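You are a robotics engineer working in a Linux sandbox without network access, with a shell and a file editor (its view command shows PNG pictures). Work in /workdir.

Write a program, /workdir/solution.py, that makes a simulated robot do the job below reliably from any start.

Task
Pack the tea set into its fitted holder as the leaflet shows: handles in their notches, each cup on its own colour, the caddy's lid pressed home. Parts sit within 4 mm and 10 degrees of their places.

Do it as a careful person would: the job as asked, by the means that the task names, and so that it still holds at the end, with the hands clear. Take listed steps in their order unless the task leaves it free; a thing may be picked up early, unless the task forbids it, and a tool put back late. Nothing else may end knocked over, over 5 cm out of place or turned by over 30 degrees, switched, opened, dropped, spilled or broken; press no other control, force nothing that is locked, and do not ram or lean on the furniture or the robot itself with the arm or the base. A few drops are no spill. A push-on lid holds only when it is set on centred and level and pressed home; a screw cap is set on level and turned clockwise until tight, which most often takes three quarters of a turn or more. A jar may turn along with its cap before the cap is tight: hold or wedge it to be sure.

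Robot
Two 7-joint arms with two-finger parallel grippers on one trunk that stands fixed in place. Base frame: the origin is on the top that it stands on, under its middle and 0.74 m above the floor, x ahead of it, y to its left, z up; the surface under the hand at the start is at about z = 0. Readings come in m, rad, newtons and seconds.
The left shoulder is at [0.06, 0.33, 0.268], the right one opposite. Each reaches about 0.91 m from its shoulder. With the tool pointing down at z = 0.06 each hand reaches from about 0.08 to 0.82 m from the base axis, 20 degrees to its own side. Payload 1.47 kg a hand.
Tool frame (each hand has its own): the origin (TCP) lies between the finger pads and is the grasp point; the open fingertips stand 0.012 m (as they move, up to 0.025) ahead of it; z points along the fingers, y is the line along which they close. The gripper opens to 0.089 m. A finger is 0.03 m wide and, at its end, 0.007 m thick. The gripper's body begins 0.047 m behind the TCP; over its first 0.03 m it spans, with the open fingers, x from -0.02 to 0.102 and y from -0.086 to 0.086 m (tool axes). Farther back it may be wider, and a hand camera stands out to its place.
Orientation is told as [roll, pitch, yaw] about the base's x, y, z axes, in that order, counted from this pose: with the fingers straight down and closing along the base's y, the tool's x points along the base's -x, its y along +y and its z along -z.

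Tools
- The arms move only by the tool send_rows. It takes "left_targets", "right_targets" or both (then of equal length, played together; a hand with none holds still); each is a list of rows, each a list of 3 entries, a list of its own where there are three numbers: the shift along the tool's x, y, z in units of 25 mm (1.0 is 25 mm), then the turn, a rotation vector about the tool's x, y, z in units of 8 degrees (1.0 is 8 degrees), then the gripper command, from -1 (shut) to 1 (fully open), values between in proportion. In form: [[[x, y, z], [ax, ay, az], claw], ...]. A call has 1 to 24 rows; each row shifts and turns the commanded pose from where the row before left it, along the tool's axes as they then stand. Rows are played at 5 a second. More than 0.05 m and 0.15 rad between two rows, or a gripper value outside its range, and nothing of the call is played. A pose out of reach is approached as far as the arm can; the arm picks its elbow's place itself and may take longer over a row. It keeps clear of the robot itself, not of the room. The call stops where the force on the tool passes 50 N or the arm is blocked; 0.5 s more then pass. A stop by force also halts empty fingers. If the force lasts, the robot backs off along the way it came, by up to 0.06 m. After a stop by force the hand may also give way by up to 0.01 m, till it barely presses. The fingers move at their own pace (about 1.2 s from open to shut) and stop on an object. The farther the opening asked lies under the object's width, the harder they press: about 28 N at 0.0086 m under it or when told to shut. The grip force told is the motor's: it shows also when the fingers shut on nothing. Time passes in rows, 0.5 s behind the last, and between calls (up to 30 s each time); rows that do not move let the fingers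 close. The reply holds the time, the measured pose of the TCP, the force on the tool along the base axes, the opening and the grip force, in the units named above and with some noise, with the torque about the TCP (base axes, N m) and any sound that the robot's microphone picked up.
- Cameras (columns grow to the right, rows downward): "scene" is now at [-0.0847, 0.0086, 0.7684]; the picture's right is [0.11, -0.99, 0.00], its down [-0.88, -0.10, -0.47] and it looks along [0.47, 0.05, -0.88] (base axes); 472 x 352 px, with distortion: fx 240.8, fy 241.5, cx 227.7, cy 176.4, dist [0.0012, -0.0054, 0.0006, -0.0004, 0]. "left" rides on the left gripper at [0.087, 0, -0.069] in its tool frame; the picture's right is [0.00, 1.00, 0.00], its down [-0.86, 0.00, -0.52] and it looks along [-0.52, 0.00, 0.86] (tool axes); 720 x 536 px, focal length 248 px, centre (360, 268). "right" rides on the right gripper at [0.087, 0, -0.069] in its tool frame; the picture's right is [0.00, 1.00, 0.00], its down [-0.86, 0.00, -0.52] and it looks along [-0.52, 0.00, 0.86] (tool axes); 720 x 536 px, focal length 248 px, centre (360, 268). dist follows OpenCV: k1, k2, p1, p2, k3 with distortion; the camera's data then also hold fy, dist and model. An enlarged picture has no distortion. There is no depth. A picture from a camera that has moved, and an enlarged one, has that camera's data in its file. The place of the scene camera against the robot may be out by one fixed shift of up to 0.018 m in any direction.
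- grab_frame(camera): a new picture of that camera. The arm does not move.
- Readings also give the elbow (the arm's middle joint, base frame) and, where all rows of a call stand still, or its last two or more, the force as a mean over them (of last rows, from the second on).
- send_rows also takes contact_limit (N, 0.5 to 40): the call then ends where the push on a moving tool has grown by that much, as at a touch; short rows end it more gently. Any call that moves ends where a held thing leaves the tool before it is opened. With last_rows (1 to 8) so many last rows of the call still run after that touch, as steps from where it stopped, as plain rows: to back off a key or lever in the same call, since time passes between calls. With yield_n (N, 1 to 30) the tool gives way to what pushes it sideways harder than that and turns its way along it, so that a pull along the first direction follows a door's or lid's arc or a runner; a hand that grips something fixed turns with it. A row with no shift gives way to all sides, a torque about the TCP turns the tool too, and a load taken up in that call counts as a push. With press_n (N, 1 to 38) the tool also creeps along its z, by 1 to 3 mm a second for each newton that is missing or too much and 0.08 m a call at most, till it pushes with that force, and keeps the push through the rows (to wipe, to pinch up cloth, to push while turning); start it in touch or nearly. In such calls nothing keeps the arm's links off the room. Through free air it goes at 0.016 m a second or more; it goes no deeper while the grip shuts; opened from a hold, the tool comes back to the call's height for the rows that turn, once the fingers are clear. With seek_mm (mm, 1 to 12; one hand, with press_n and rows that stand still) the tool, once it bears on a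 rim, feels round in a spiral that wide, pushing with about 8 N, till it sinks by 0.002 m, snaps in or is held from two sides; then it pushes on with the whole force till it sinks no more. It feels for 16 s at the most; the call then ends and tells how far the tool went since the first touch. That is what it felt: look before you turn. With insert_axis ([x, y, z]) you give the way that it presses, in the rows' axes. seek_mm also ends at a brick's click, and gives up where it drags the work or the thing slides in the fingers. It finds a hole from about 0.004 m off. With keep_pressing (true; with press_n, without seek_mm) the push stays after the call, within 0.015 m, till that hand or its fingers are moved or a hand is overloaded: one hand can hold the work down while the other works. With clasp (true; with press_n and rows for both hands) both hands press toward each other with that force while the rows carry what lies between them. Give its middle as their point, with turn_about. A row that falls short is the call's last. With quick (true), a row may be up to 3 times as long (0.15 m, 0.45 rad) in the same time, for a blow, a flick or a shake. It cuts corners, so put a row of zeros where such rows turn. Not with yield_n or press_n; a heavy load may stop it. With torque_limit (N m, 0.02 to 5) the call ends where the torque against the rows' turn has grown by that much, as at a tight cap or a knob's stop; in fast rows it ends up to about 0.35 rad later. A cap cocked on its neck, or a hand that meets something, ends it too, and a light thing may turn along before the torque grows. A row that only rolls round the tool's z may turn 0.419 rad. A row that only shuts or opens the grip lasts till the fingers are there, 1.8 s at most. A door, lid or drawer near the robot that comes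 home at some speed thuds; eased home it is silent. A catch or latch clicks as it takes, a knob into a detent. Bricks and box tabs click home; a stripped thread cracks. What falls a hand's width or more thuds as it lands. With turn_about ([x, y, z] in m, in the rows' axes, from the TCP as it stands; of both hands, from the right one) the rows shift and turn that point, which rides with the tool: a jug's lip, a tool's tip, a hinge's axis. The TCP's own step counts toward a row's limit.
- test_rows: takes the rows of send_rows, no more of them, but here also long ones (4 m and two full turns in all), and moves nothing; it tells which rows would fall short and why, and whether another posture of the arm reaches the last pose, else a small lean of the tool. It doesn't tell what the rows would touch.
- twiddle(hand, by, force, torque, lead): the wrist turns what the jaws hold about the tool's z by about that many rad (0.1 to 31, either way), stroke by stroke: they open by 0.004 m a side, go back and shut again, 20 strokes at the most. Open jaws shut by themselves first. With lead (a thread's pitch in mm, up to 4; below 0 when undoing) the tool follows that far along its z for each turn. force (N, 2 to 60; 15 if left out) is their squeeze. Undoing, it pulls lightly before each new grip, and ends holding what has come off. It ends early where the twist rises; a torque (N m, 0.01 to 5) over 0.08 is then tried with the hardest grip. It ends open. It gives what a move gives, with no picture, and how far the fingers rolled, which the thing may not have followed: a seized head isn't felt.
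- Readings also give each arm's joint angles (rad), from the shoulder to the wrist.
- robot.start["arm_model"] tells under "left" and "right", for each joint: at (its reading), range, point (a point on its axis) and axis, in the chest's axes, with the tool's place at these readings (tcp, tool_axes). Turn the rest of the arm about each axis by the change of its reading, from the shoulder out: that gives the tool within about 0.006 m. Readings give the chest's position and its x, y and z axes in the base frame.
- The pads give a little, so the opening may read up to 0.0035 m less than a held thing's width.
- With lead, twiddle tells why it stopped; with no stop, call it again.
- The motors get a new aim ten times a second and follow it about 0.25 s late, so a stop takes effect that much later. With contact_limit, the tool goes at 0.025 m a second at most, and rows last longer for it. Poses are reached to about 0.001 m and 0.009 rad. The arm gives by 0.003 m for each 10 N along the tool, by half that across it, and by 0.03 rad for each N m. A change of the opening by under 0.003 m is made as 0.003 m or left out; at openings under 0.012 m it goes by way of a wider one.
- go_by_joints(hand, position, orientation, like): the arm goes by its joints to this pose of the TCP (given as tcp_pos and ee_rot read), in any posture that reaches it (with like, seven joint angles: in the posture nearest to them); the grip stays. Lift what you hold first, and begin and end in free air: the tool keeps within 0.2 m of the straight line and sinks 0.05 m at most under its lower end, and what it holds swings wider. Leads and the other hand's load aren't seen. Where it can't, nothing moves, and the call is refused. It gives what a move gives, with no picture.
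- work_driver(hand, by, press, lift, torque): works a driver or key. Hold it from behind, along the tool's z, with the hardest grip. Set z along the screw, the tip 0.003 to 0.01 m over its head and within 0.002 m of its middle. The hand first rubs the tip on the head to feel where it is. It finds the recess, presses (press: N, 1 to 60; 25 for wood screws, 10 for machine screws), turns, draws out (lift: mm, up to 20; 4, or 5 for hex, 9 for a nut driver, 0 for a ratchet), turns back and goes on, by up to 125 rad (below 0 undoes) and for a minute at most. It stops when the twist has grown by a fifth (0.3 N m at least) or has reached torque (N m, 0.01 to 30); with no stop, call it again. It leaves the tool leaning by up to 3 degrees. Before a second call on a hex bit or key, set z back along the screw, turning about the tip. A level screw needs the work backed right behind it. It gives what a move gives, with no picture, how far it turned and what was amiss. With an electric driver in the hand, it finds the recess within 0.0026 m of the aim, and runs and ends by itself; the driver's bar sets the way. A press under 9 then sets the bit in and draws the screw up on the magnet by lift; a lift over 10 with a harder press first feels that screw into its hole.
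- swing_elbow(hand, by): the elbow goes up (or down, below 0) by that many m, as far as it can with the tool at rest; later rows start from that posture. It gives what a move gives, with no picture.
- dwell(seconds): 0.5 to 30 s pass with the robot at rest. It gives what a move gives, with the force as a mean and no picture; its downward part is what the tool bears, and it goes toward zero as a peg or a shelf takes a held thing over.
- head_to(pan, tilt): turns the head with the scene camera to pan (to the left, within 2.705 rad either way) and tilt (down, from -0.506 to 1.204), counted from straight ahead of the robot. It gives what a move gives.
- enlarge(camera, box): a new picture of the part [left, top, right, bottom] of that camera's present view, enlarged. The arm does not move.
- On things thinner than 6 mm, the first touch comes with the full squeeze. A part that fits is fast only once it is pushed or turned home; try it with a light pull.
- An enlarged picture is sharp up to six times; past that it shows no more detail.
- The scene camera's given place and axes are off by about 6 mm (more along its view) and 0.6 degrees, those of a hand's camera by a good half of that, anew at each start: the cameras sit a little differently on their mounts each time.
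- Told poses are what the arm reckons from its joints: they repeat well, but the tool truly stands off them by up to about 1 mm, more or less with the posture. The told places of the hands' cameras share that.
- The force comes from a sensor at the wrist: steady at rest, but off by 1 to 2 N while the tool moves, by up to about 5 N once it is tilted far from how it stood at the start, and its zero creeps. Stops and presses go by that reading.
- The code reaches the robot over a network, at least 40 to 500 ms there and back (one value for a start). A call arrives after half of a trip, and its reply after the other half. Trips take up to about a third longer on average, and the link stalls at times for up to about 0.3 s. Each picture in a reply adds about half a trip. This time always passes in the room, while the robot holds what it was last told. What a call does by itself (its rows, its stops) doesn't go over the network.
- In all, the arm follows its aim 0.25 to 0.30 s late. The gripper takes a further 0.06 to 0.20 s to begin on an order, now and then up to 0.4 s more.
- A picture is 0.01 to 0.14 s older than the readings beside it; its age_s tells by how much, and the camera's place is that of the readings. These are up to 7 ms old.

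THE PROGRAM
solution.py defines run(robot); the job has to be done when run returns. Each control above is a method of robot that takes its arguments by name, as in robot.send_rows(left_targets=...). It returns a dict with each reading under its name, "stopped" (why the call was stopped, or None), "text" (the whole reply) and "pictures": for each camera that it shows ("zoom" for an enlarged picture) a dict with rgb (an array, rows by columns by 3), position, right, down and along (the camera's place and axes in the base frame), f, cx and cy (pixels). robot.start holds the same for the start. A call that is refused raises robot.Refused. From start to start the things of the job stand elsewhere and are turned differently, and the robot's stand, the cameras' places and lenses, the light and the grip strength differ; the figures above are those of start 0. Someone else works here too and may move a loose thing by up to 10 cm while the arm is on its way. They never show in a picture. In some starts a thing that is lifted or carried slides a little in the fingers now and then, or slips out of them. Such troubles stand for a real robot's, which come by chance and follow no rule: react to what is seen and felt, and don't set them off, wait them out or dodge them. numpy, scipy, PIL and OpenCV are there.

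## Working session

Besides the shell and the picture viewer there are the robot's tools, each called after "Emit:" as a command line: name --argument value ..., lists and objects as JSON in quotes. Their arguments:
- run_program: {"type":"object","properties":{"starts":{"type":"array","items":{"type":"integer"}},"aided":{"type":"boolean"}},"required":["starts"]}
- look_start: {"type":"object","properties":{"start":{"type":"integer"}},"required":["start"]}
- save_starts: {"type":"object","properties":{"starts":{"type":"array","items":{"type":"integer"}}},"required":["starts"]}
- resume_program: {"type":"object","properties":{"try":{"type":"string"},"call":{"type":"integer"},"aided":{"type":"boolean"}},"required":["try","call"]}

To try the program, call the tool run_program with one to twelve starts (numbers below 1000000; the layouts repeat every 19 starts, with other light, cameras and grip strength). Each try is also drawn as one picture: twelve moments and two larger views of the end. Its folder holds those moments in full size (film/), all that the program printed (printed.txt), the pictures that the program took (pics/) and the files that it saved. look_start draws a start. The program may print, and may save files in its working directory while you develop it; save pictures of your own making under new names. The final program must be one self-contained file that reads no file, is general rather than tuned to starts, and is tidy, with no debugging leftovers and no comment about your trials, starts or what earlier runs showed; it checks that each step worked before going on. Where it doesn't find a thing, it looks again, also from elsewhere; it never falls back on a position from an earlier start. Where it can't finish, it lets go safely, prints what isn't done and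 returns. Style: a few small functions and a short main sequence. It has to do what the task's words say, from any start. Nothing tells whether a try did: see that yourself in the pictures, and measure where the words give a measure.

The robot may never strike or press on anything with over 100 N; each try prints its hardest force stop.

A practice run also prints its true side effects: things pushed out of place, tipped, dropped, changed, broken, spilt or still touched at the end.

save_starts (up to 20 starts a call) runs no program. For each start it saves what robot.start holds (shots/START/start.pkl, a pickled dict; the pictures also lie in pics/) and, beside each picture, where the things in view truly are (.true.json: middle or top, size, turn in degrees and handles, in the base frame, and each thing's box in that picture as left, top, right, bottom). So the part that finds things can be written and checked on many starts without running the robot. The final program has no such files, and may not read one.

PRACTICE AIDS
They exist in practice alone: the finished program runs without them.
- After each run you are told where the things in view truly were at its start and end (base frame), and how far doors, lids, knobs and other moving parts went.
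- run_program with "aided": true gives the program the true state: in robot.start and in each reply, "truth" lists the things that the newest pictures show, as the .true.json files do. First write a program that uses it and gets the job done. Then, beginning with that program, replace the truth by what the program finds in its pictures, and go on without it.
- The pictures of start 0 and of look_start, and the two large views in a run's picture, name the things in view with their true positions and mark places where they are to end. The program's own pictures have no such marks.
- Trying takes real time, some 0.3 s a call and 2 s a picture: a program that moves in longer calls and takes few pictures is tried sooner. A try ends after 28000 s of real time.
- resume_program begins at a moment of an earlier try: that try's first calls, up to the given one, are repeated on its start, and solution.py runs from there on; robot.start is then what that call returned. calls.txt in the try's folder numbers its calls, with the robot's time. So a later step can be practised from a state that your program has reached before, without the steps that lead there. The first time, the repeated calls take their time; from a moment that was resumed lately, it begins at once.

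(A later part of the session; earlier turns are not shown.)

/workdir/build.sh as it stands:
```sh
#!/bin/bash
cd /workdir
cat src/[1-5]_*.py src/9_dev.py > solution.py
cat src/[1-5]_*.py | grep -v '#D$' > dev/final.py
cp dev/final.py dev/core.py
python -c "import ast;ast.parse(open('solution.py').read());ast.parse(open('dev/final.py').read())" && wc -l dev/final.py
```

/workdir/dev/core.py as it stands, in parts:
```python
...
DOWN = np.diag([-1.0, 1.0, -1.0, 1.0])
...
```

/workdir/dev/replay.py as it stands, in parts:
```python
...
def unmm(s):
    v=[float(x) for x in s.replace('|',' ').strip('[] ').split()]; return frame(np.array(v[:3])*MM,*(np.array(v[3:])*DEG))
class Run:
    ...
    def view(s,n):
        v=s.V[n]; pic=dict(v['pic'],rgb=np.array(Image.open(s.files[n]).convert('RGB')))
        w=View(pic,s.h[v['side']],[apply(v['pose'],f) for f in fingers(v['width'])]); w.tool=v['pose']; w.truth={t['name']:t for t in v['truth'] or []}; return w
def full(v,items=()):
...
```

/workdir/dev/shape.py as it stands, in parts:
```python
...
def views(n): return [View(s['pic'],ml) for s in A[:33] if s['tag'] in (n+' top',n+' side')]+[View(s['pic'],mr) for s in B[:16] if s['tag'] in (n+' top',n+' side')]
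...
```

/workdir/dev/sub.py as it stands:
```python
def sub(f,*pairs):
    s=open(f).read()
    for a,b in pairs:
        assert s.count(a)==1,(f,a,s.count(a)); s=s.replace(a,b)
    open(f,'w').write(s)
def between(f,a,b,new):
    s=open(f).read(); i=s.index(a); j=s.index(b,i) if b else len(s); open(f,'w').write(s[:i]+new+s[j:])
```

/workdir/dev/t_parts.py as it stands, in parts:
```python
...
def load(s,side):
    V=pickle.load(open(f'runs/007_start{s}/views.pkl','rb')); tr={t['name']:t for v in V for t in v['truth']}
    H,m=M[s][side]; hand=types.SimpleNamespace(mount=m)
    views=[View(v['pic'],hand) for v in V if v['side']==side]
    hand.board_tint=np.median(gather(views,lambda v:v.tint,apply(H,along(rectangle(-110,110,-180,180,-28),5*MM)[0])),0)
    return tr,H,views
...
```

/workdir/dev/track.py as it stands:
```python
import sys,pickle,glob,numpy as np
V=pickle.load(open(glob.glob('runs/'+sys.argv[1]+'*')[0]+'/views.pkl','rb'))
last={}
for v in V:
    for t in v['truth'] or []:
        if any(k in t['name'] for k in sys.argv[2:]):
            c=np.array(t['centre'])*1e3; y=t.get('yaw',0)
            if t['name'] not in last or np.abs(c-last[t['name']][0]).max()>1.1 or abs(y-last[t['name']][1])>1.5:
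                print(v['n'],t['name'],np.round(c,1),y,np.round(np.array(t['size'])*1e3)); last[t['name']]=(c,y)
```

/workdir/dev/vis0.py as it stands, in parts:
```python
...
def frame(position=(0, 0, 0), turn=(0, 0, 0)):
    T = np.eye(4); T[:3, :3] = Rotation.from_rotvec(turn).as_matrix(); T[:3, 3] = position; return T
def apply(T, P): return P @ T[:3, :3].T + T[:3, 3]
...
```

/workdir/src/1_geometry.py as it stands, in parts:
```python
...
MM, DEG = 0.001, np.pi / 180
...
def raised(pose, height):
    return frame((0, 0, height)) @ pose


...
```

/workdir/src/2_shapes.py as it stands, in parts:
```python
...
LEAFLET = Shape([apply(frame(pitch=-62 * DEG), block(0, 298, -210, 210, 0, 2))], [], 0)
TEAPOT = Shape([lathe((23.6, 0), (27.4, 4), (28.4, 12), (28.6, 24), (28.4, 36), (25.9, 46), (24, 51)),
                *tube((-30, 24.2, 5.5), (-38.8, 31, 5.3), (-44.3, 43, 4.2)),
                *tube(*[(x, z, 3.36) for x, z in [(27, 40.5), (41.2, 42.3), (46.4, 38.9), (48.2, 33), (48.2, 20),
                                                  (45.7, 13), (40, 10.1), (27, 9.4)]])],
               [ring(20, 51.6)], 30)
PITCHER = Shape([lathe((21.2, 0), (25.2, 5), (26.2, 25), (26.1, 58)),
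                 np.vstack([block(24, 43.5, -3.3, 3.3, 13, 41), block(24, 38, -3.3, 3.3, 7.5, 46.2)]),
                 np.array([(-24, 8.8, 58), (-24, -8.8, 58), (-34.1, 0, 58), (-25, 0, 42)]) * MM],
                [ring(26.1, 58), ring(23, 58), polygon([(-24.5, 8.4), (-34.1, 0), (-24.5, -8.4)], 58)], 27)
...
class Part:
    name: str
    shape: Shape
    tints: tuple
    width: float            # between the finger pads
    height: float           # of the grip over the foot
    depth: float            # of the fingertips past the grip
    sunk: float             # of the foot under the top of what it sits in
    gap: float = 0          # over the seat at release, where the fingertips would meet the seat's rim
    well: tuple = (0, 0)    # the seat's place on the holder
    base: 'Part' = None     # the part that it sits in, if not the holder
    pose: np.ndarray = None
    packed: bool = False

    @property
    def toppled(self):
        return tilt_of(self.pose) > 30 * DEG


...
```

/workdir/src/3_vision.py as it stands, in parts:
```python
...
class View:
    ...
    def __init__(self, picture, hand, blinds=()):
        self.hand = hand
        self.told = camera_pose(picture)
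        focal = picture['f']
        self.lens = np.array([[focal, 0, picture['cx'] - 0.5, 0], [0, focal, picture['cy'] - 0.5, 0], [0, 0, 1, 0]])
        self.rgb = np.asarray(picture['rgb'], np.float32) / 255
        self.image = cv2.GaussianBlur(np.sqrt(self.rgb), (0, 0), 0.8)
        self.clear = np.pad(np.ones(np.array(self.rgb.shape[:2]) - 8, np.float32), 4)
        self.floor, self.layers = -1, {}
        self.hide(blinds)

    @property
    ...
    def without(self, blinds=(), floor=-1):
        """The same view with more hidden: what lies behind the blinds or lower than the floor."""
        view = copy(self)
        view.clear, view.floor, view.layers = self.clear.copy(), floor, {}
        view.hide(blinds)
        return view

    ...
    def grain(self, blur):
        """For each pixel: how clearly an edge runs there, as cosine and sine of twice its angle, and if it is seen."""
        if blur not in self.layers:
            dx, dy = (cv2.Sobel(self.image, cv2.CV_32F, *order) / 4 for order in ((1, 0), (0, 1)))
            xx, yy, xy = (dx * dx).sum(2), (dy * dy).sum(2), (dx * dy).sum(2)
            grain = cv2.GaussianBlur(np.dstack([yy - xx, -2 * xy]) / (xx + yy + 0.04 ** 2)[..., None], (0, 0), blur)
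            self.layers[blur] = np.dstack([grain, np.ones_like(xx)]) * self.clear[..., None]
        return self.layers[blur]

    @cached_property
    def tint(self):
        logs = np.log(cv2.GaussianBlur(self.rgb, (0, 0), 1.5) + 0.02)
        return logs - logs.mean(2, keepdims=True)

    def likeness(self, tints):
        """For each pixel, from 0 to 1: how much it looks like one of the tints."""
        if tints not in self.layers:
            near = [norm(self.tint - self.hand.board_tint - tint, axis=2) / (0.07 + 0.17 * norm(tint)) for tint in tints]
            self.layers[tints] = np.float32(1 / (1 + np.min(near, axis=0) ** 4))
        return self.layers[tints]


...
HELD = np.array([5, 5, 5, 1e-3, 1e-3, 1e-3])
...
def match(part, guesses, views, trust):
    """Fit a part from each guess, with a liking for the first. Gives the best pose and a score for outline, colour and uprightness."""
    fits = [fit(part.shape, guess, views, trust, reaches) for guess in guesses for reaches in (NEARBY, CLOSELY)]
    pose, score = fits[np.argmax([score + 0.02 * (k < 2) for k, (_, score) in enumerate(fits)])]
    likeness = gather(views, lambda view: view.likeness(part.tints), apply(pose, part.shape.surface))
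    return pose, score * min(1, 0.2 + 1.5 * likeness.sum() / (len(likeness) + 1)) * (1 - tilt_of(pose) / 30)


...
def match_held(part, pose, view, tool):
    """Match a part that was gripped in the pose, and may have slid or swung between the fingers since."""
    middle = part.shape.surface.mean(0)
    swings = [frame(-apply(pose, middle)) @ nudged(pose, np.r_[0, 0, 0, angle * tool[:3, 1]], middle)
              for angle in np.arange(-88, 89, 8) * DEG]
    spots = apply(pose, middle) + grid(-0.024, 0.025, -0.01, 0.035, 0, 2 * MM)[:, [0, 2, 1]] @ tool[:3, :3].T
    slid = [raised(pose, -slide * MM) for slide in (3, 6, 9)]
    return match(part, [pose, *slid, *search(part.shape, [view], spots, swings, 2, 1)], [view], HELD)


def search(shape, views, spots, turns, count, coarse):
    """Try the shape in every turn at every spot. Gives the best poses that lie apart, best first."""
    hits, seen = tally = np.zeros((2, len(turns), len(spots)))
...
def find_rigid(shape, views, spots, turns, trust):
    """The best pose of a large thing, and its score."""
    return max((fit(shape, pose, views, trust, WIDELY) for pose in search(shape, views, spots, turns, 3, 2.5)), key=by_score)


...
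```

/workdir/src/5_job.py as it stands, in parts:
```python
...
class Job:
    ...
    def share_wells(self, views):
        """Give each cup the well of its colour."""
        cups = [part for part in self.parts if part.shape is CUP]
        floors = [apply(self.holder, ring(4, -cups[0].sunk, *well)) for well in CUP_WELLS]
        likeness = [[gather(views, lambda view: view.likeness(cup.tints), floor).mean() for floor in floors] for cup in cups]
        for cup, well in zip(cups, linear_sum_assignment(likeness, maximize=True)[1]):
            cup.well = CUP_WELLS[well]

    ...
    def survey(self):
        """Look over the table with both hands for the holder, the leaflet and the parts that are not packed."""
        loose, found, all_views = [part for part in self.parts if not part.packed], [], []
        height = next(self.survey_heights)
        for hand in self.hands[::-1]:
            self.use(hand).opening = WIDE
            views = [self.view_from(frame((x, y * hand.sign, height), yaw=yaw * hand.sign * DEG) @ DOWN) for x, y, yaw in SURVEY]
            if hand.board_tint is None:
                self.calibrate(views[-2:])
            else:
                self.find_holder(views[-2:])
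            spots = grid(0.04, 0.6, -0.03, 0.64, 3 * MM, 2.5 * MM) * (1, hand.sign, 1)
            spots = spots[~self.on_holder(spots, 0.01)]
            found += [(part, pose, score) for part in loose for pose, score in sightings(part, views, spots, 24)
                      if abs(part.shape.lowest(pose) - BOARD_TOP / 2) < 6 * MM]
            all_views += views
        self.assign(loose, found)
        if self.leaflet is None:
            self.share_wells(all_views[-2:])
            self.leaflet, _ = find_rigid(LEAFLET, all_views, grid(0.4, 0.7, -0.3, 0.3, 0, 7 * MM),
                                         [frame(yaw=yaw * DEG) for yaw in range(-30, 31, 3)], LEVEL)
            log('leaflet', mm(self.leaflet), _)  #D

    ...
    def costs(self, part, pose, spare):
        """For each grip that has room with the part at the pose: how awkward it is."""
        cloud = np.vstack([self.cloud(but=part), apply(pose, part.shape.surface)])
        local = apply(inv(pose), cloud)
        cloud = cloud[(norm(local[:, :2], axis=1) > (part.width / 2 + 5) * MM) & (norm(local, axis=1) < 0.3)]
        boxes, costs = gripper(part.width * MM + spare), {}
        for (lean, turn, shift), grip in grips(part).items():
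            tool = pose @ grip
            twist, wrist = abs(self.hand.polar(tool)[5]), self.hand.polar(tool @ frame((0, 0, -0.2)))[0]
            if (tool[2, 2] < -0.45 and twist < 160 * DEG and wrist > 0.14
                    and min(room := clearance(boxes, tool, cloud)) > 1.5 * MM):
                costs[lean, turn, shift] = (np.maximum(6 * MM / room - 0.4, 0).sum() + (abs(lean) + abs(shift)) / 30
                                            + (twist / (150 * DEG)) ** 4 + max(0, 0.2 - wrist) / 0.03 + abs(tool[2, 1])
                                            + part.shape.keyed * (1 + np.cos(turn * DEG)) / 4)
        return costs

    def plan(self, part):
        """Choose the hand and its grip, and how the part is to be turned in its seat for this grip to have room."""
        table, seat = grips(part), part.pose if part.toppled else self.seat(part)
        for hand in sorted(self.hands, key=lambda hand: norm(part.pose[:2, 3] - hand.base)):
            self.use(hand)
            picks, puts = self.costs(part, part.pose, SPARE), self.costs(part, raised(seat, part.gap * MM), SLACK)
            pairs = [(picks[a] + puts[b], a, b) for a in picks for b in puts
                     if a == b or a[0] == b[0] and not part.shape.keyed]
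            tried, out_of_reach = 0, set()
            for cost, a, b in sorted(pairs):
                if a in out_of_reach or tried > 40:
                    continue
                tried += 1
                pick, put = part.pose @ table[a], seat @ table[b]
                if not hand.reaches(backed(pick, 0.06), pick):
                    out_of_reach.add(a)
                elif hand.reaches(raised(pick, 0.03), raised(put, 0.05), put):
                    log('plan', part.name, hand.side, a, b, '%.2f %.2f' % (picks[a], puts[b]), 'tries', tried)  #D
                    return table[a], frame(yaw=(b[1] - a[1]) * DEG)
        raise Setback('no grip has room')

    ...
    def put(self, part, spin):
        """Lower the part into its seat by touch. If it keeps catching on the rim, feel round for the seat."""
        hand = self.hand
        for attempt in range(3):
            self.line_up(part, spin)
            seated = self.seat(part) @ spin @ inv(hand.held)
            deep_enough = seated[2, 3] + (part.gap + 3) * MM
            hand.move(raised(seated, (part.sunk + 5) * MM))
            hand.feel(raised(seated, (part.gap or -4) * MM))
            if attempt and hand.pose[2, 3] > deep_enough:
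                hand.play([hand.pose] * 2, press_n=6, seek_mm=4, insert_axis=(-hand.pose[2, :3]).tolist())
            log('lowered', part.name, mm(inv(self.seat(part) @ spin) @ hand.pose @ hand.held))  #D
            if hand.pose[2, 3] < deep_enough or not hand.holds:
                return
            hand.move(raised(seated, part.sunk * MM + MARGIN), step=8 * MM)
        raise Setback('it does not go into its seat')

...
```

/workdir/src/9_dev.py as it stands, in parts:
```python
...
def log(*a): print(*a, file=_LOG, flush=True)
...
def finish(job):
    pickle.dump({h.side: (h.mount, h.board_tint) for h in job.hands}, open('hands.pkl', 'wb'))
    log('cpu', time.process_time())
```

```bash
cd /workdir && ./L 018_start48 "plan green cup" 28 200; echo; ./L 018_start51 "plan green cup" 14 260
```

```text
396:plan green cup right (0, 165, 0) (0, 0, 0) 0.01 0.54 tries 1
397-   rows right 12 [402.9 -444.4 106.7 | 0.5 -4.7 164.9] off [0.8 0.4 -0.3 | -0.1 0.0 0.1] w 53.6 [ 0.2 -0.5  0. ] 741.4 
398-   pic 285 right
399-close green cup [399.5 -444.3 0.4 | 0.6 -2.2 0.0] moved [1.1 -0.7 -0.3 | -0.2 -6.9 0.1] 0.39
400-   rows right 2 [397.9 -446.5 90.9 | -0.9 2.3 165.0] off [0.6 0.7 0.3 | -0.2 0.4 0.0] w 53.6 [ 0.7 -0.4  0.6] 743.5 
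401-   rows right 12 c5 [397.7 -444.1 46.6 | -1.2 1.8 165.0] off [-0.2 -0.7 -0.4 | 0.0 -0.1 0.0] w 53.6 [ 0.7 -0.1  0.7] 746.9 
402-   rows right 2 [397.6 -444.1 46.8 | -1.2 1.8 165.0] off [-0.1 0.0 -0.2 | -0.0 0.0 0.0] w 39.7 [ 0.7 -0.3  0.6] 749.0 
403-   rows right 3 [398.2 -444.3 62.4 | -1.2 1.9 165.0] off [0.7 0.0 -0.6 | -0.0 0.1 -0.0] w 39.7 [ 0.5 -0.2 -0.3] 750.5 
404-   pic 290 right
405-held green cup [0.5 0.6 46.1 | 0.5 0.7 165.0] slid [0.2 0.0 0.3 | -0.4 0.8 -0.0] 0.25
406-   rows right 30 [329.7 -75.8 149.7 | -0.5 0.7 -102.1] off [-0.5 -2.6 2.2 | -0.2 -0.0 -0.3] w 38.4 [ 0.6 -0.7 -0.1] 757.9 
407-   rows right 30 [289.1 -35.2 99.4 | -0.4 0.5 -89.0] off [0.2 -2.6 2.5 | -0.3 -0.1 -0.1] w 38.4 [ 0.1 -0.7 -0.1] 760.1 
408-   rows right 2 [292.4 -35.6 101.5 | -0.4 0.5 -89.0] off [-0.2 0.6 0.3 | -0.3 -0.1 -0.1] w 38.4 [ 0.3 -0.5  0. ] 761.4 
409-   pic 294 right
410-held green cup [11.4 0.5 40.5 | 40.8 -67.3 137.7] slid [10.4 -2.8 5.7 | -40.5 -68.2 27.0] 0.39
411-   rows right 2 [292.4 -35.7 101.5 | -0.4 0.5 -89.0] off [0.0 0.3 -0.0 | -0.2 0.0 -0.0] w 38.4 [ 0.2 -0.7  0. ] 763.6 
412-stand up [457.3 -360.8 74.0 | 0.0 -40.0 175.5] part [440.0 -360.0 35.7 | -10.3 -31.6 13.2]
413-   rows right 27 [456.3 -342.0 85.5 | 0.0 -38.1 -179.5] off [-0.7 0.7 0.5 | -0.2 -0.1 -0.2] w 38.4 [-1.5 -0.6 -0.7] 771.2 
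414-   rows right 27 [456.4 -361.3 74.1 | -0.1 -40.3 175.4] off [-0.7 0.5 0.5 | 0.2 -0.3 0.1] w 38.4 [-1.3 -0.7 -0.7] 772.7 
415-   rows right 9 c5 [457.1 -361.2 53.0 | -0.1 -40.4 175.4] off [-6.7 -0.2 -8.9 | -0.0 -0.1 0.0] w 38.4 [-1.4 -0.9  1. ] stopped in row 8 (right hand): the force on the tool changed by as much as wa
416-   rows right 2 [457.1 -361.2 52.9 | -0.1 -40.3 175.4] off [0.1 0.0 0.1 | -0.1 0.1 -0.0] w 48.0 [-1.2 -1.1 -0.2] 777.0 
417-   rows right 6 [456.9 -361.5 103.6 | -0.1 -40.3 175.5] off [-0.6 0.3 -0.4 | -0.1 -0.0 -0.1] w 48.0 [-1.5 -1.1 -0.1] 779.2 
418-SETBACK green cup it has swung in the hand
419-   rows right 6 [456.5 -360.6 200.0 | 0.2 0.2 175.3] off [-0.5 -0.9 0.0 | -0.2 0.2 0.2] w 48.0 [ 0.5 -0.2  0.4] 781.5 
420-   rows right 12 [320.9 -480.7 329.6 | 0.0 -0.3 -179.8] off [0.9 0.7 0.4 | 0.0 -0.3 -0.2] w 88.7 [ 0.4 -0.4  0.5] 785.6 
421-   rows right 1 [320.7 -480.5 330.7 | 0.0 0.2 -179.8] off [-0.2 -0.2 -0.7 | 0.0 0.2 0.0] w 88.7 [ 0.3 -0.5  0. ] 786.8 
422-   unwound right [320.1 -480.6 330.5 | 0.0 0.2 -179.8] False
423-   rows right 14 [439.3 -360.0 219.3 | 0.0 0.0 95.3] off [-0.3 0.2 0.7 | 0.0 0.0 0.2] w 88.7 [ 0.4 -1.   0.4] 791.9 
424-   pic 307 right

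289:plan green cup right (0, 240, 0) (0, 0, 0) 0.97 0.54 tries 1
290-   rows right 16 [214.1 -257.3 110.5 | 1.6 -1.3 -120.1] off [-0.2 1.0 1.3 | -0.2 -0.1 0.1] w 53.3 [0.5 0.3 0.4] 613.0 
291-   pic 232 right
292-close green cup [215.2 -257.8 6.0 | 0.0 -0.1 0.0] moved [0.2 0.9 0.1 | 1.8 0.5 0.0] 0.63
293-   rows right 2 [214.1 -257.4 110.5 | 1.6 -1.3 -120.0] off [-0.1 -1.0 -13.7 | -1.5 -1.4 0.0] w 53.3 [0.4 0.2 0.5] 615.0 
294-   rows right 2 [214.4 -257.5 109.1 | 1.6 -1.3 -120.1] off [-0.1 -0.7 -12.3 | -1.5 -1.4 0.1] w 53.3 [0.4 0.1 0.4] 616.2 
295-   rows right 2 [214.4 -257.5 109.1 | 1.5 -1.3 -120.1] off [-0.1 -0.7 -12.3 | -1.4 -1.4 0.1] w 53.3 [0.3 0.2 0.4] 617.4 
296-   rows right 6 [214.4 -257.4 159.4 | 1.6 -1.2 -120.1] off [0.1 -0.0 -0.3 | -0.1 0.1 0.0] w 53.3 [0.6 0.3 0.3] 619.5 
297-SETBACK green cup the arm fell short
298-   rows right 2 [214.8 -258.2 200.0 | -0.3 0.2 -120.0] off [-0.5 0.7 0.0 | 0.3 0.2 -0.1] w 53.3 [0.4 0.2 0.5] 620.9 
299-   rows right 15 [319.1 -479.2 330.0 | 0.1 -0.1 -179.8] off [-0.9 -0.8 0.0 | -0.1 -0.1 -0.2] w 88.7 [0.7 0.2 0.6] 625.5 
300-   rows right 1 [319.1 -479.0 330.0 | 0.1 -0.1 -179.8] off [0.0 -0.2 0.0 | -0.1 -0.1 -0.0] w 88.7 [0.5 0.1 0.7] 626.7 
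301-   unwound right [320.2 -479.6 330.1 | 0.1 -0.1 -179.8] False
302-   rows right 14 [277.6 -229.1 219.8 | -0.2 0.0 124.7] off [0.3 0.2 0.2 | 0.2 0.0 0.2] w 88.7 [0.6 0.3 0.5] 631.7 
303-   pic 242 right
```

```bash
cd /workdir && ./H 018_start51 | grep -A12 "SETBACK" | cut -c1-130; echo; ./L 018_start53 "plan caddy r" 13 200; python dev/track.py 018_start53 "red tea" ; ./H 018_start53 | grep -A44 "plan green" | grep -v "refit\|found [^g]" | head -24; python dev/track.py 018_start53 green
```

```text
297:SETBACK green cup the arm fell short
315:found green cup [215.2 -257.5 6.1 | 0.1 -0.4 0.0] 0.64
316:plan green cup right (0, 195, 0) (0, 0, 0) 1.01 0.54 tries 1
319:close green cup [215.2 -257.5 6.0 | -0.1 -0.2 -0.0] moved [-0.0 0.0 -0.0 | -0.2 0.2 -0.0] 0.63
325:held green cup [-0.0 0.2 46.7 | 0.2 -0.1 -164.8] slid [-0.1 0.2 -0.0 | -0.1 -0.2 0.0] 0.41
328:held green cup [-0.1 0.2 46.6 | 0.3 -0.1 -164.8] slid [-0.0 -0.0 0.1 | -0.1 -0.0 0.0] 0.61
329:refit [320.3 -19.8 33.6 | -0.0 -0.0 -0.0] 0.58
330:hover [320.3 -19.8 33.6 | -0.0 -0.0 -0.0] off [0.6 -0.7 -0.5 | -0.2 0.1 0.0]
333:lowered green cup [-0.0 -0.1 0.2 | 0.2 0.3 0.0]
337:check green cup [0.1 -0.5 0.0 | -0.0 -0.0 -0.0] 0.80
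343:plan blue cup right (-30, 180, 0) (-30, 45, 0) 2.24 4.96 tries 1
346:close blue cup [186.7 -326.6 3.3 | 0.2 -15.5 -0.0] moved [-1.0 -1.0 -0.3 | -0.7 2.0 0.0] 0.72
352:held blue cup [17.5 0.0 41.8 | -0.0 -31.2 -180.0] slid [-0.1 -0.0 -0.1 | -0.2 -1.2 0.0] 0.69

210:plan caddy right (0, 210, 0) (0, -30, 0) 0.00 0.00 tries 1
211-   rows right 18 [470.7 -189.8 120.0 | -0.0 0.5 -150.3] off [-0.2 -0.1 -0.2 | 0.1 0.3 0.3] w 54.1 [-0.9  0.4 -0.1] 486.6 
212-   pic 165 right
213-close caddy [470.8 -191.0 6.2 | 0.1 0.6 -0.0] moved [-0.4 -1.1 0.0 | 0.1 0.9 -0.0] 0.70
214-   rows right 2 [472.5 -191.5 104.5 | -0.1 -0.6 -149.8] off [0.7 0.7 0.4 | -0.2 -0.1 -0.2] w 54.1 [-1.   0.4  0.3] 489.0 
215-   rows right 12 c5 [471.7 -190.1 60.0 | -0.1 -0.6 -149.8] off [0.7 -0.6 -0.1 | -0.2 -0.1 -0.2] w 54.1 [-0.7  0.3 -0.1] 492.4 
216-   rows right 2 [471.6 -190.5 60.1 | -0.4 -0.4 -149.7] off [-0.3 0.3 -0.1 | 0.3 0.2 -0.1] w 42.1 [-1.1  0.1 -0.2] 494.7 
217-   rows right 3 [471.4 -190.6 75.2 | -0.4 -0.4 -149.7] off [-0.2 -0.0 -0.1 | 0.0 0.0 0.0] w 42.1 [-1.1  0.2 -0.6] 496.3 
218-   pic 170 right
219-held caddy [-0.3 0.5 54.6 | 0.4 -0.2 -149.7] slid [0.2 0.0 -0.7 | -0.3 -0.2 0.0] 0.71
220-   rows right 12 [429.2 -156.2 120.0 | -0.3 0.0 -136.8] off [0.4 68.9 -9.7 | -0.1 0.1 17.5] w 26.5 [-0.8 -0.3 -0.2] stopped in row 6 (right hand): the held thing left the tool; the commanded pose 
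221-   rows right 2 [429.2 -156.2 119.9 | -0.4 -0.1 -136.8] off [0.0 0.0 0.1 | 0.1 -0.1 0.0] w 0.0 [-1.1 -0.1 -0.3] 500.6 
222-   rows right 5 [428.8 -156.2 170.1 | -0.4 -0.1 -136.8] off [-0.3 -0.3 -0.2 | 0.0 0.0 -0.0] w 0.0 [-0.9 -0.1 -0.4] 502.6 
223-SETBACK caddy stopped in row 6 (right hand): the held thing left the tool; the commanded pose is now the measured one
6 red tea caddy [ 471. -191.   34.] -131.0 [42. 42. 56.]
170 red tea caddy [ 471. -191.   49.] -131.0 [42. 42. 56.]
179 red tea caddy [ 469. -190.   34.] -138.0 [42. 42. 56.]
196 red tea caddy [ 469. -190.   49.] -138.0 [42. 42. 56.]
198 red tea caddy [ 369. -123.   84.] -108.0 [42. 42. 56.]
203 red tea caddy [ 368. -123.   48.] -108.0 [42. 42. 56.]
392 red tea caddy [ 370. -122.   48.] -108.0 [42. 42. 56.]
336:plan green cup right (0, 165, 0) (0, 0, 0) 0.80 0.54 tries 1
339:close green cup [221.7 -249.1 6.1 | 0.3 0.0 -0.0] moved [-1.1 0.5 0.2 | 1.0 1.8 0.0] 0.60
343:SETBACK green cup the fingers met something
362:found green cup [221.5 -248.9 6.1 | 0.3 0.1 -0.0] 0.64
363:plan green cup right (0, 225, 0) (0, 0, 0) 0.65 0.54 tries 1
366:close green cup [222.0 -249.1 6.1 | 0.1 0.2 -0.0] moved [0.6 -0.2 -0.0 | -0.1 0.1 -0.0] 0.61
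370:SETBACK green cup the fingers met something
411:found green cup [223.0 -249.7 6.1 | -0.8 -1.6 0.0] 0.68
433:found green cup [221.6 -248.8 6.1 | 0.3 0.2 -0.0] 0.62
434:plan green cup right (0, 195, 0) (0, 0, 0) 0.64 0.54 tries 1
437:close green cup [221.4 -249.1 6.1 | 0.0 0.2 -0.0] moved [-0.2 -0.3 0.0 | -0.3 0.1 -0.0] 0.60
443:held green cup [-0.0 0.1 45.9 | -0.3 0.0 -165.4] slid [0.3 -0.3 -0.3 | 0.3 0.0 -0.0] 0.41
446:held green cup [-0.1 0.2 45.8 | -0.2 0.2 -165.4] slid [-0.1 -0.1 0.1 | -0.1 0.2 0.0] 0.53
448:hover [320.3 -20.1 34.0 | 0.0 0.0 -0.0] off [0.7 1.3 -0.8 | 0.1 0.3 0.3]
451:lowered green cup [0.4 -0.2 0.0 | -0.4 -0.1 -0.1]
455:check green cup [-0.6 0.8 0.0 | -0.0 -0.0 0.0] 0.79
461:plan blue cup right (0, 165, 0) (0, -45, 0) 0.97 0.70 tries 1
464:close blue cup [233.1 -369.1 6.1 | 0.4 -0.3 -0.0] moved [-1.0 0.5 -0.1 | 0.9 1.4 0.0] 0.70
470:held blue cup [-0.3 0.4 46.6 | 0.2 0.1 165.0] slid [0.0 -0.2 -0.2 | -0.1 0.1 0.0] 0.67
474:held blue cup [-0.3 0.5 46.5 | 0.5 0.6 165.0] slid [-0.0 -0.1 0.2 | -0.2 0.5 0.0] 0.73
476:hover [321.2 -20.2 34.1 | 0.0 0.0 -0.1] off [-0.6 0.3 -0.5 | -0.4 0.4 -0.0]
479:lowered blue cup [0.2 0.2 -0.2 | -0.2 -0.0 0.4]
483:check blue cup [-0.4 -0.2 -0.0 | 0.0 0.0 -0.0] 0.73
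488:plan yellow cup right (0, 240, 0) (0, 225, 0) 0.01 0.82 tries 1
6 small green cup [ 222. -250.   24.] -161.0 [41. 39. 36.]
337 small green cup [ 222. -250.   39.] -162.0 [41. 39. 36.]
339 small green cup [294.  13.  73.] -91.0 [41. 39. 36.]
344 small green cup [295.  13.  38.] -91.0 [41. 39. 36.]
```

```bash
cd /workdir && sed -n '336,343p;363,370p;434,442p' runs/018_start53/log.txt | sed -e 's/the force on the tool changed by as much as was asked; the commanded pose now lies on the row.s line, as far along as the tool got/TOUCH/g' | cut -c1-330; python - <<'EOF'
import pickle
s=pickle.load(open('/workdir/shots/0/start.pkl','rb'))
print(s['arm_model']['right'])
EOF
```

```text
plan green cup right (0, 165, 0) (0, 0, 0) 0.80 0.54 tries 1
   rows right 16 {} [221.5 -249.0 111.8 | 0.3 2.2 164.9] off [0.1 0.4 -0.1 | 0.0 0.3 0.1] w 53.6 [-1.5 -0.4 -0.3] None 690.6 
   pic 260 right
close green cup [221.7 -249.1 6.1 | 0.3 0.0 -0.0] moved [-1.1 0.5 0.2 | 1.0 1.8 0.0] 0.60
   rows right 2 {} [222.4 -249.4 96.3 | -0.3 -0.4 165.0] off [0.7 -0.2 0.6 | 0.0 -0.3 -0.0] w 53.6 [-1.5 -0.3  0. ] None 692.8 
   rows right 12 {'contact_limit': 5} [222.3 -249.5 96.7 | -0.3 -0.4 165.0] off [0.6 -0.1 -44.8 | 0.0 -0.3 -0.0] w 53.6 [-1.3 -0.2  0.1] None 694.0 
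   rows right 6 {} [221.6 -249.7 146.4 | -0.4 -0.3 165.0] off [-0.6 0.4 0.3 | 0.1 0.1 -0.0] w 53.6 [-1.3 -0.2 -0.1] None 696.3 
SETBACK green cup the fingers met something
plan green cup right (0, 225, 0) (0, 0, 0) 0.65 0.54 tries 1
   rows right 11 {} [223.0 -250.2 110.6 | 0.0 0.0 -134.6] off [0.2 1.5 1.3 | -0.3 -0.1 -0.4] w 53.6 [-1.3 -0.1 -0.6] None 728.8 
   pic 277 right
close green cup [222.0 -249.1 6.1 | 0.1 0.2 -0.0] moved [0.6 -0.2 -0.0 | -0.1 0.1 -0.0] 0.61
   rows right 2 {} [221.4 -249.4 97.7 | 0.0 0.0 -135.1] off [-0.7 -0.6 -0.8 | -0.3 0.1 0.1] w 53.6 [-1.1 -0.4 -0.1] None 731.0 
   rows right 12 {'contact_limit': 5} [222.3 -249.1 95.4 | -0.1 -0.1 -135.1] off [0.1 -0.2 -43.5 | -0.2 -0.0 0.1] w 53.6 [-1.3 -0.5 -0.2] None 732.5 
   rows right 6 {} [222.3 -249.5 145.2 | -0.3 0.0 -135.1] off [-0.3 0.3 0.2 | 0.2 0.1 -0.0] w 53.6 [-1.2 -0.2  0. ] None 734.8 
SETBACK green cup the fingers met something
plan green cup right (0, 195, 0) (0, 0, 0) 0.64 0.54 tries 1
   rows right 15 {} [222.0 -248.5 112.1 | -0.3 0.0 -164.9] off [0.4 -0.8 -0.2 | -0.0 0.1 -0.1] w 53.6 [-0.6 -0.3  0.4] None 885.4 
   pic 332 right
close green cup [221.4 -249.1 6.1 | 0.0 0.2 -0.0] moved [-0.2 -0.3 0.0 | -0.3 0.1 -0.0] 0.60
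   rows right 2 {} [221.5 -249.7 96.0 | -0.3 -0.1 -164.8] off [-0.2 0.4 0.9 | 0.2 0.1 -0.2] w 53.6 [-0.9 -0.4  0.5] None 889.0 
   rows right 12 {'contact_limit': 5} [222.0 -249.7 51.7 | -0.2 -0.1 -165.3] off [0.3 0.6 0.2 | 0.1 0.1 0.3] w 53.6 [-0.7 -0.3 -0.5] None 892.5 
   rows right 2 {} [221.9 -249.3 51.7 | -0.1 -0.2 -165.4] off [0.0 -0.4 0.0 | -0.1 -0.1 0.1] w 39.1 [-0.8 -0.6  0.4] None 894.5 
   rows right 3 {} [221.8 -249.4 67.0 | -0.1 -0.2 -165.4] off [-0.1 0.1 -0.3 | -0.0 0.0 0.0] w 39.1 [-0.8 -0.4 -0.3] None 896.1 
   pic 337 right
{'at': [1.06605, -0.38083, -0.38921, 2.06211, -0.13928, 1.43553, -2.41135], 'range': [[-3.05433, 3.05433], [-2.02458, 2.05949], [-3.05433, 3.05433], [-0.05236, 3.15905], [-3.05433, 3.05433], [-1.65806, 3.10669], [-3.05433, 3.05433]], 'point': [[0.06, -0.33, 0.0], [0.06, -0.33, 0.0], [0.0073, -0.4253, 0.2721], [0.0466, -0.3955, 0.2901], [0.3164, -0.1727, 0.3199], [0.3164, -0.1727, 0.3199], [0.3733, -0.1223, 0.2229]], 'axis': [[0.0, 0.0, 1.0], [-0.8753, 0.4836, 0.0], [-0.1797, -0.3253, 0.9284], [-0.6395, 0.7557, 0.141], [0.7438, 0.6546, -0.1348], [-0.6603, 0.751, 0.0035], [-0.0023, 0.0027, -1.0]], 'slides': [False, False, False, False, False, False, False], 'tcp': [0.3729, -0.1219, 0.0731], 'tool_axes': [[-1.0, 0.009, 0.0024], [0.009, 1.0, 0.0026], [-0.0023, 0.0027, -1.0]]}
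```

```bash
cd /workdir && cat > dev/t_near.py <<'EOF'
import sys,glob,re; sys.path.insert(0,'dev')
from replay import *
out=[]
for f in sorted(glob.glob('runs/0*/log.txt')):
    L=open(f).read().split('\n')
    for i,l in enumerate(L):
        if l.startswith('plan'):
            side='left' if ' left ' in l else 'right'; rows=[]
            for m in L[i+1:i+14]:
                if m.startswith(('held','SETBACK','plan')): break
                if m.startswith('   rows'): rows.append(m)
            if not rows or '[' not in rows[0]: continue
            try: T=unmm(re.search(r'\[([^\]]*\|[^\]]*)\]',rows[min(2,len(rows)-1)]).group(1))@DOWN
            except Exception: continue
            b=np.array([.06,.33 if side=='left' else -.33]); w=norm(apply(T,np.array([0,0,-.2]))[:2]-b)
            if w<.215: out.append((round(w*1e3),round(norm(T[:2,3]-b)*1e3),f[5:16],l[5:50],m[:45] if m.startswith('SET') else 'ok'))
for o in sorted(out): print(*o)
EOF
python dev/t_near.py
```

```text
161 127 012_start40 blue cup right (-30, 225, 0) (-30, 90, 0) 3.1 ok
170 120 018_start51 blue cup right (-30, 180, 0) (-30, 45, 0) 2.2 ok
170 171 012_start40 pitcher left (0, 180, 0) (0, 180, 0) 0.98 0.0 ok
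171 171 018_start51 green cup right (0, 195, 0) (0, 0, 0) 1.01 0. ok
171 171 018_start51 green cup right (0, 240, 0) (0, 0, 0) 0.97 0. SETBACK green cup the arm fell short
177 178 018_start53 blue cup right (0, 165, 0) (0, -45, 0) 0.97 0 ok
178 123 018_start48 sieve left (-15, 150, 0) (-15, 120, 0) 3.36 0 ok
178 127 012_start41 blue cup right (-15, -90, 0) (-15, 0, 0) 1.31 ok
181 181 018_start53 green cup right (0, 195, 0) (0, 0, 0) 0.64 0. ok
182 181 018_start53 green cup right (0, 165, 0) (0, 0, 0) 0.80 0. SETBACK green cup the fingers met something
182 181 018_start53 green cup right (0, 225, 0) (0, 0, 0) 0.65 0. SETBACK green cup the fingers met something
186 188 017_start38 sieve left (0, 240, 0) (0, 120, 0) 0.31 0.00  ok
188 188 012_start38 sieve left (0, 165, 0) (0, 120, 0) 0.23 0.00  ok
188 188 018_start47 blue cup right (0, 225, 0) (0, -45, 0) 0.30 0 ok
189 189 009_start19 sieve left (0, 225) (0, 120) 0.94 0.67 tries  ok
189 190 015_start46 blue cup right (0, 180, 0) (0, -45, 0) 0.47 0 ok
190 153 010_start19 caddy right (0, 150) (0, -30) 1.02 0.67 tries SETBACK caddy it is not where it was
190 171 012_start45 blue cup right (-15, 225, 0) (-15, 45, 0) 0.9 ok
192 132 015_start44 sieve left (-30, 180, 0) (-30, 120, 0) 2.31 1 ok
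194 190 012_start40 sieve left (0, 195, 0) (0, 120, 0) 0.33 0.00  ok
194 219 018_start47 white cup right (0, 180, 0) (0, -60, 0) 0.29  ok
196 128 015_start46 sieve left (-30, 165, 0) (-30, 120, 0) 2.70 1 ok
196 129 012_start43 pitcher left (-30, 150, 0) (-30, 150, 0) 1.31 ok
196 196 018_start47 pitcher left (0, 195, 0) (0, 195, 0) 0.20 0.0 ok
197 187 012_start45 sieve left (-15, 195, 0) (-15, 120, 0) 1.02 0 ok
199 146 018_start47 sieve left (-30, 180, 0) (-30, 120, 0) 1.90 1 ok
200 201 009_start19 pitcher left (0, -15) (0, -15) 0.73 1.16 trie ok
200 201 009_start19 pitcher left (0, 165) (0, 165) 1.06 0.76 trie SETBACK pitcher the fingers met something
200 201 010_start19 pitcher left (0, 210) (0, 210) 1.06 0.70 trie ok
201 157 012_start45 teapot lid left (-15, 120, 0) (-15, 120, 0) 2 ok
202 150 010_start20 sieve left (-15, 180) (-15, 120) 1.50 1.17 tr ok
202 201 017_start38 pitcher left (0, 210, 0) (0, 210, 0) 0.40 0.0 ok
204 152 012_start43 sieve left (-15, 165, 0) (-15, 120, 0) 2.68 0 ok
204 202 012_start38 pitcher left (0, 210, 0) (0, 210, 0) 0.40 0.0 ok
205 181 015_start44 teapot lid left (-15, 135, 0) (-15, 120, 0) 2 ok
205 191 010_start19 sieve left (-15, 150) (-15, 135) 1.38 1.17 tr ok
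209 153 018_start51 sieve left (-30, 180, 0) (-30, 120, 0) 2.08 1 ok
211 164 018_start53 sieve left (-15, 120, 0) (-15, 120, 0) 0.82 0 ok
213 201 018_start48 infuser left (0, -90, 0) (0, 120, 0) 0.10 0.0 ok
```

```bash
cd /workdir && python - <<'EOF'
import sys; sys.path.insert(0,'dev')
from sub import *
sub('src/3_vision.py',
('''        self.rgb = np.asarray(picture['rgb'], np.float32) / 255
        self.image = cv2.GaussianBlur(np.sqrt(self.rgb), (0, 0), 0.8)
        self.clear = np.pad(np.ones(np.array(self.rgb.shape[:2]) - 8, np.float32), 4)
        self.floor, self.layers = -1, {}
''','''        rgb = np.asarray(picture['rgb'], np.float32) / 255
        logs = np.log(cv2.GaussianBlur(rgb, (0, 0), 1.5) + 0.02)
        self.image, self.tint = cv2.GaussianBlur(np.sqrt(rgb), (0, 0), 0.8), logs - logs.mean(2, keepdims=True)
        self.clear = np.pad(np.ones(np.array(rgb.shape[:2]) - 8, np.float32), 4)
        self.floor, self.grains, self.likenesses = -1, {}, {}
'''),
('view.clear, view.floor, view.layers = self.clear.copy(), floor, {}','view.clear, view.floor, view.grains = self.clear.copy(), floor, {}'),
('if blur not in self.layers:','if blur not in self.grains:'),
('self.layers[blur] = np','self.grains[blur] = np'),
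('return self.layers[blur]','return self.grains[blur]'),
('''    @cached_property
    def tint(self):
        logs = np.log(cv2.GaussianBlur(self.rgb, (0, 0), 1.5) + 0.02)
        return logs - logs.mean(2, keepdims=True)

''',''),
('if tints not in self.layers:','if tints not in self.likenesses:'),
('''            self.layers[tints] = np.float32(1 / (1 + np.min(near, axis=0) ** 4))
        return self.layers[tints]''','''            self.likenesses = {tints: np.float32(1 / (1 + np.min(near, axis=0) ** 4))}
        return self.likenesses[tints]'''))
sub('src/5_job.py',
("loose, found, all_views = [part","loose, found, of_holder = [part"),
("            all_views += views\n","            of_holder += views[-2:]\n"),
("self.share_wells(all_views[-2:])","self.share_wells(of_holder[-2:])"),
("find_rigid(LEAFLET, all_views,","find_rigid(LEAFLET, of_holder,"))
sub('src/9_dev.py',("log('cpu', time.process_time())","import resource; log('cpu', time.process_time(), 'peak MB', resource.getrusage(0).ru_maxrss // 1024)"))
sub('dev/replay.py',("w.tool=v['pose'];","w.rgb=pic['rgb']/255; w.tool=v['pose'];"))
EOF
./build.sh; cat dev/t_match.py dev/near.py /tmp/outl.py; cp /tmp/outl.py dev/outl.py
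```

```text
1023 dev/final.py
import sys; sys.path.insert(0,'dev')
from replay import *
import re,os,time
cv2.setNumThreads(1)
def load(d):
    R=Run(d)
    for side in R.h:
        f=R.d+f'/cal_{side}.pkl'
        if os.path.exists(f): R.h[side].mount=pickle.load(open(f,'rb'))[1]
    return R
if __name__=='__main__':
  for d in sys.argv[1:]:
    R=load(d); n=None; rows=[]; held=None
    for l in open(R.d+'/log.txt'):
        if l.startswith('   pic'): n=int(l.split()[1]); continue
        if l.startswith('   rows'): rows.append(l); continue
        m=re.match(r'(close|held|check) (.*?) (\[.*?\])(?: \w+ (\[.*?\]))? (-?[\d.]+)$',l)
        if not m: continue
        p=PARTS[m[2]]; v=R.view(n); t=v.truth.get(NAMES[p.name]); c=np.array(t['centre']) if t else np.full(3,np.nan); t0=time.time()
        if m[1]=='close':
            old=unmm(m[3]); start=old@inv(unmm(m[4])); pose,q=match_resting(p,start,[v]); rows=[]; rest=pose; held=None
            print(d[-2:],n,'close',p.name,'start',np.round((middle(p,start)-c)/MM,1),'old',np.round((middle(p,old)-c)/MM,1),m[5],'new',np.round((middle(p,pose)-c)/MM,1),'%.2f tilt %.0f  %.1fs'%(q,tilt_of(pose)/DEG,time.time()-t0))
        elif m[1]=='held':
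            if held is None: held=inv(unmm(rows[2].split('[')[1].split(']')[0])@DOWN)@rest
            old=v.tool@unmm(m[3])@DOWN; pose,q=match_held(p,v.tool@held,v,v.tool)
            print(d[-2:],n,'  held',p.name,'start',np.round((middle(p,v.tool@held)-c)/MM,1),'old',np.round((middle(p,old)-c)/MM,1),m[5],'new',np.round((middle(p,pose)-c)/MM,1),'%.2f tilt %.0f  %.1fs'%(q,tilt_of(pose)/DEG,time.time()-t0))
# collect near views with the true pose of flat-standing parts
import sys; sys.path.insert(0,'dev')
from replay import *
import re,os
def entries(d):
    n=None; out=[]
    for l in open(glob.glob('runs/'+d+'*')[0]+'/log.txt'):
        if l.startswith('   pic'): n=int(l.split()[1])
        m=re.match(r'(close|held|check) (.*?) (\[.*?\]).* (-?[\d.]+)$',l)
        if m: out.append((m[1],m[2],n,unmm(m[3])@(DOWN if m[1]=='held' else np.eye(4)),float(m[4])))
    return out
def collect(runs,skip=()):
    """per part: list of (tag, kind, view, pose with true height)"""
    out={}
    for d in runs:
        R=Run(d); flat={}
        for kind,name,n,T,q in entries(d):
            side=R.V[n]['side']
            if (d,side) in skip: continue
            p=PARTS[name]
            if kind=='close':
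                v=R.view(n); t=v.truth.get(NAMES[name]); flat[name]=None
                if t and q>.3 and tilt_of(T)<6*DEG and abs(t['centre'][2]-middle(p,frame((0,0,.006)))[2])<.0008 and norm(np.array(t['centre'])-middle(p,T))<.006:
                    P=frame((*T[:2,3],.006),yaw=np.arctan2(T[1,0],T[0,0])); flat[name]=[P,None,0]
                    out.setdefault(name,[]).append((f'{d}:{n}','close',v,P,np.array(t['centre'])))
                    # tool pose when the jaws shut
                    L=open(R.d+'/log.txt').read().split(f'   pic {n} ')[1].split('\n'); rows=[l for l in L if l.startswith('   rows')]
                    flat[name][1]=unmm(rows[2].split('[')[1].split(']')[0])@DOWN
            elif kind=='held' and flat.get(name) and flat[name][2]<2:
                v=R.view(n); flat[name][2]+=1
                out[name].append((f'{d}:{n}','held',v,v.tool@inv(flat[name][1])@flat[name][0],None))
            elif kind=='check': flat[name]=None
    return out
RUNS=['010_start20','012_start38','012_start40','012_start41','012_start42','012_start43','012_start45']
SKIP=[('012_start41','left')]
def zoom(v,shape,T,size=400,dots=True):
    u=v.pixels(apply(T,shape.surface)); c=(u.min(0)+u.max(0))/2; h=int((u.max(0)-u.min(0)).max()/2+8); k=size/(2*h)
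    M=np.array([[k,0,size/2-k*c[0]],[0,k,size/2-k*c[1]]]); im=cv2.warpAffine((v.rgb**.7*255).astype(np.uint8),M,(size,size),flags=cv2.INTER_CUBIC)
    if dots:
        for a in v.pixels(outline(shape,T,v,4*MM)[0]): cv2.circle(im,tuple(int(x) for x in M@np.r_[a,1]),1,(0,255,255),-1)
    return im
import sys,re,numpy as np
E=[]
for l in sys.stdin:
    m=re.search(r'new \[(.*?)\] (-?[\d.]+)',l)
    if not m: print(l,end=''); continue
    e=np.array([float(x) for x in m[1].split()]); E.append(e)
    if not np.linalg.norm(e)<1.8 or float(m[2])<.33: print(l,end='')
print(len(E),np.nanmedian(np.abs(E),0))
```

```bash
cd /workdir && python - <<'EOF'
import sys; sys.path.insert(0,'dev')
from sub import *
sub('src/5_job.py',
("max(0, 0.2 - wrist) / 0.03","max(0, 0.21 - wrist) / 0.015"),
("            if attempt and hand.pose[2, 3] > deep_enough:","            if attempt == 2 and not part.shape.keyed and hand.pose[2, 3] > deep_enough:"),
("pairs = [(picks[a] + puts[b], a, b) for a in picks","pairs = [(picks[a] + puts[b] + 0.6 * part.leans.count(a[0]), a, b) for a in picks"),
("                    return table[a], frame(yaw","                    part.leans += (a[0],)\n                    return table[a], frame(yaw"))
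sub('src/2_shapes.py',("    packed: bool = False\n","    packed: bool = False\n    leans: tuple = ()       # of the grips that were tried on it\n"))
sub('src/3_vision.py',
('''    slid = [raised(pose, -slide * MM) for slide in (3, 6, 9)]
    return match(part, [pose, *slid, *search(part.shape, [view], spots, swings, 2, 1)], [view], HELD)
''','''    slid = [raised(pose, -slide * MM) for slide in (3, 6, 9)]
    pose, score = match(part, [pose, *slid, *search(part.shape, [view], spots, swings, 2, 1)], [view], HELD)
    if part.shape in (TEAPOT, PITCHER):
        return match(part, [pose @ frame(yaw=yaw * DEG) for yaw in (0, -5, 5, -10, 10, -16, 16, -24, 24)], [view], HELD)
    return pose, score
'''))
EOF
./build.sh
```

```text
1028 dev/final.py
```

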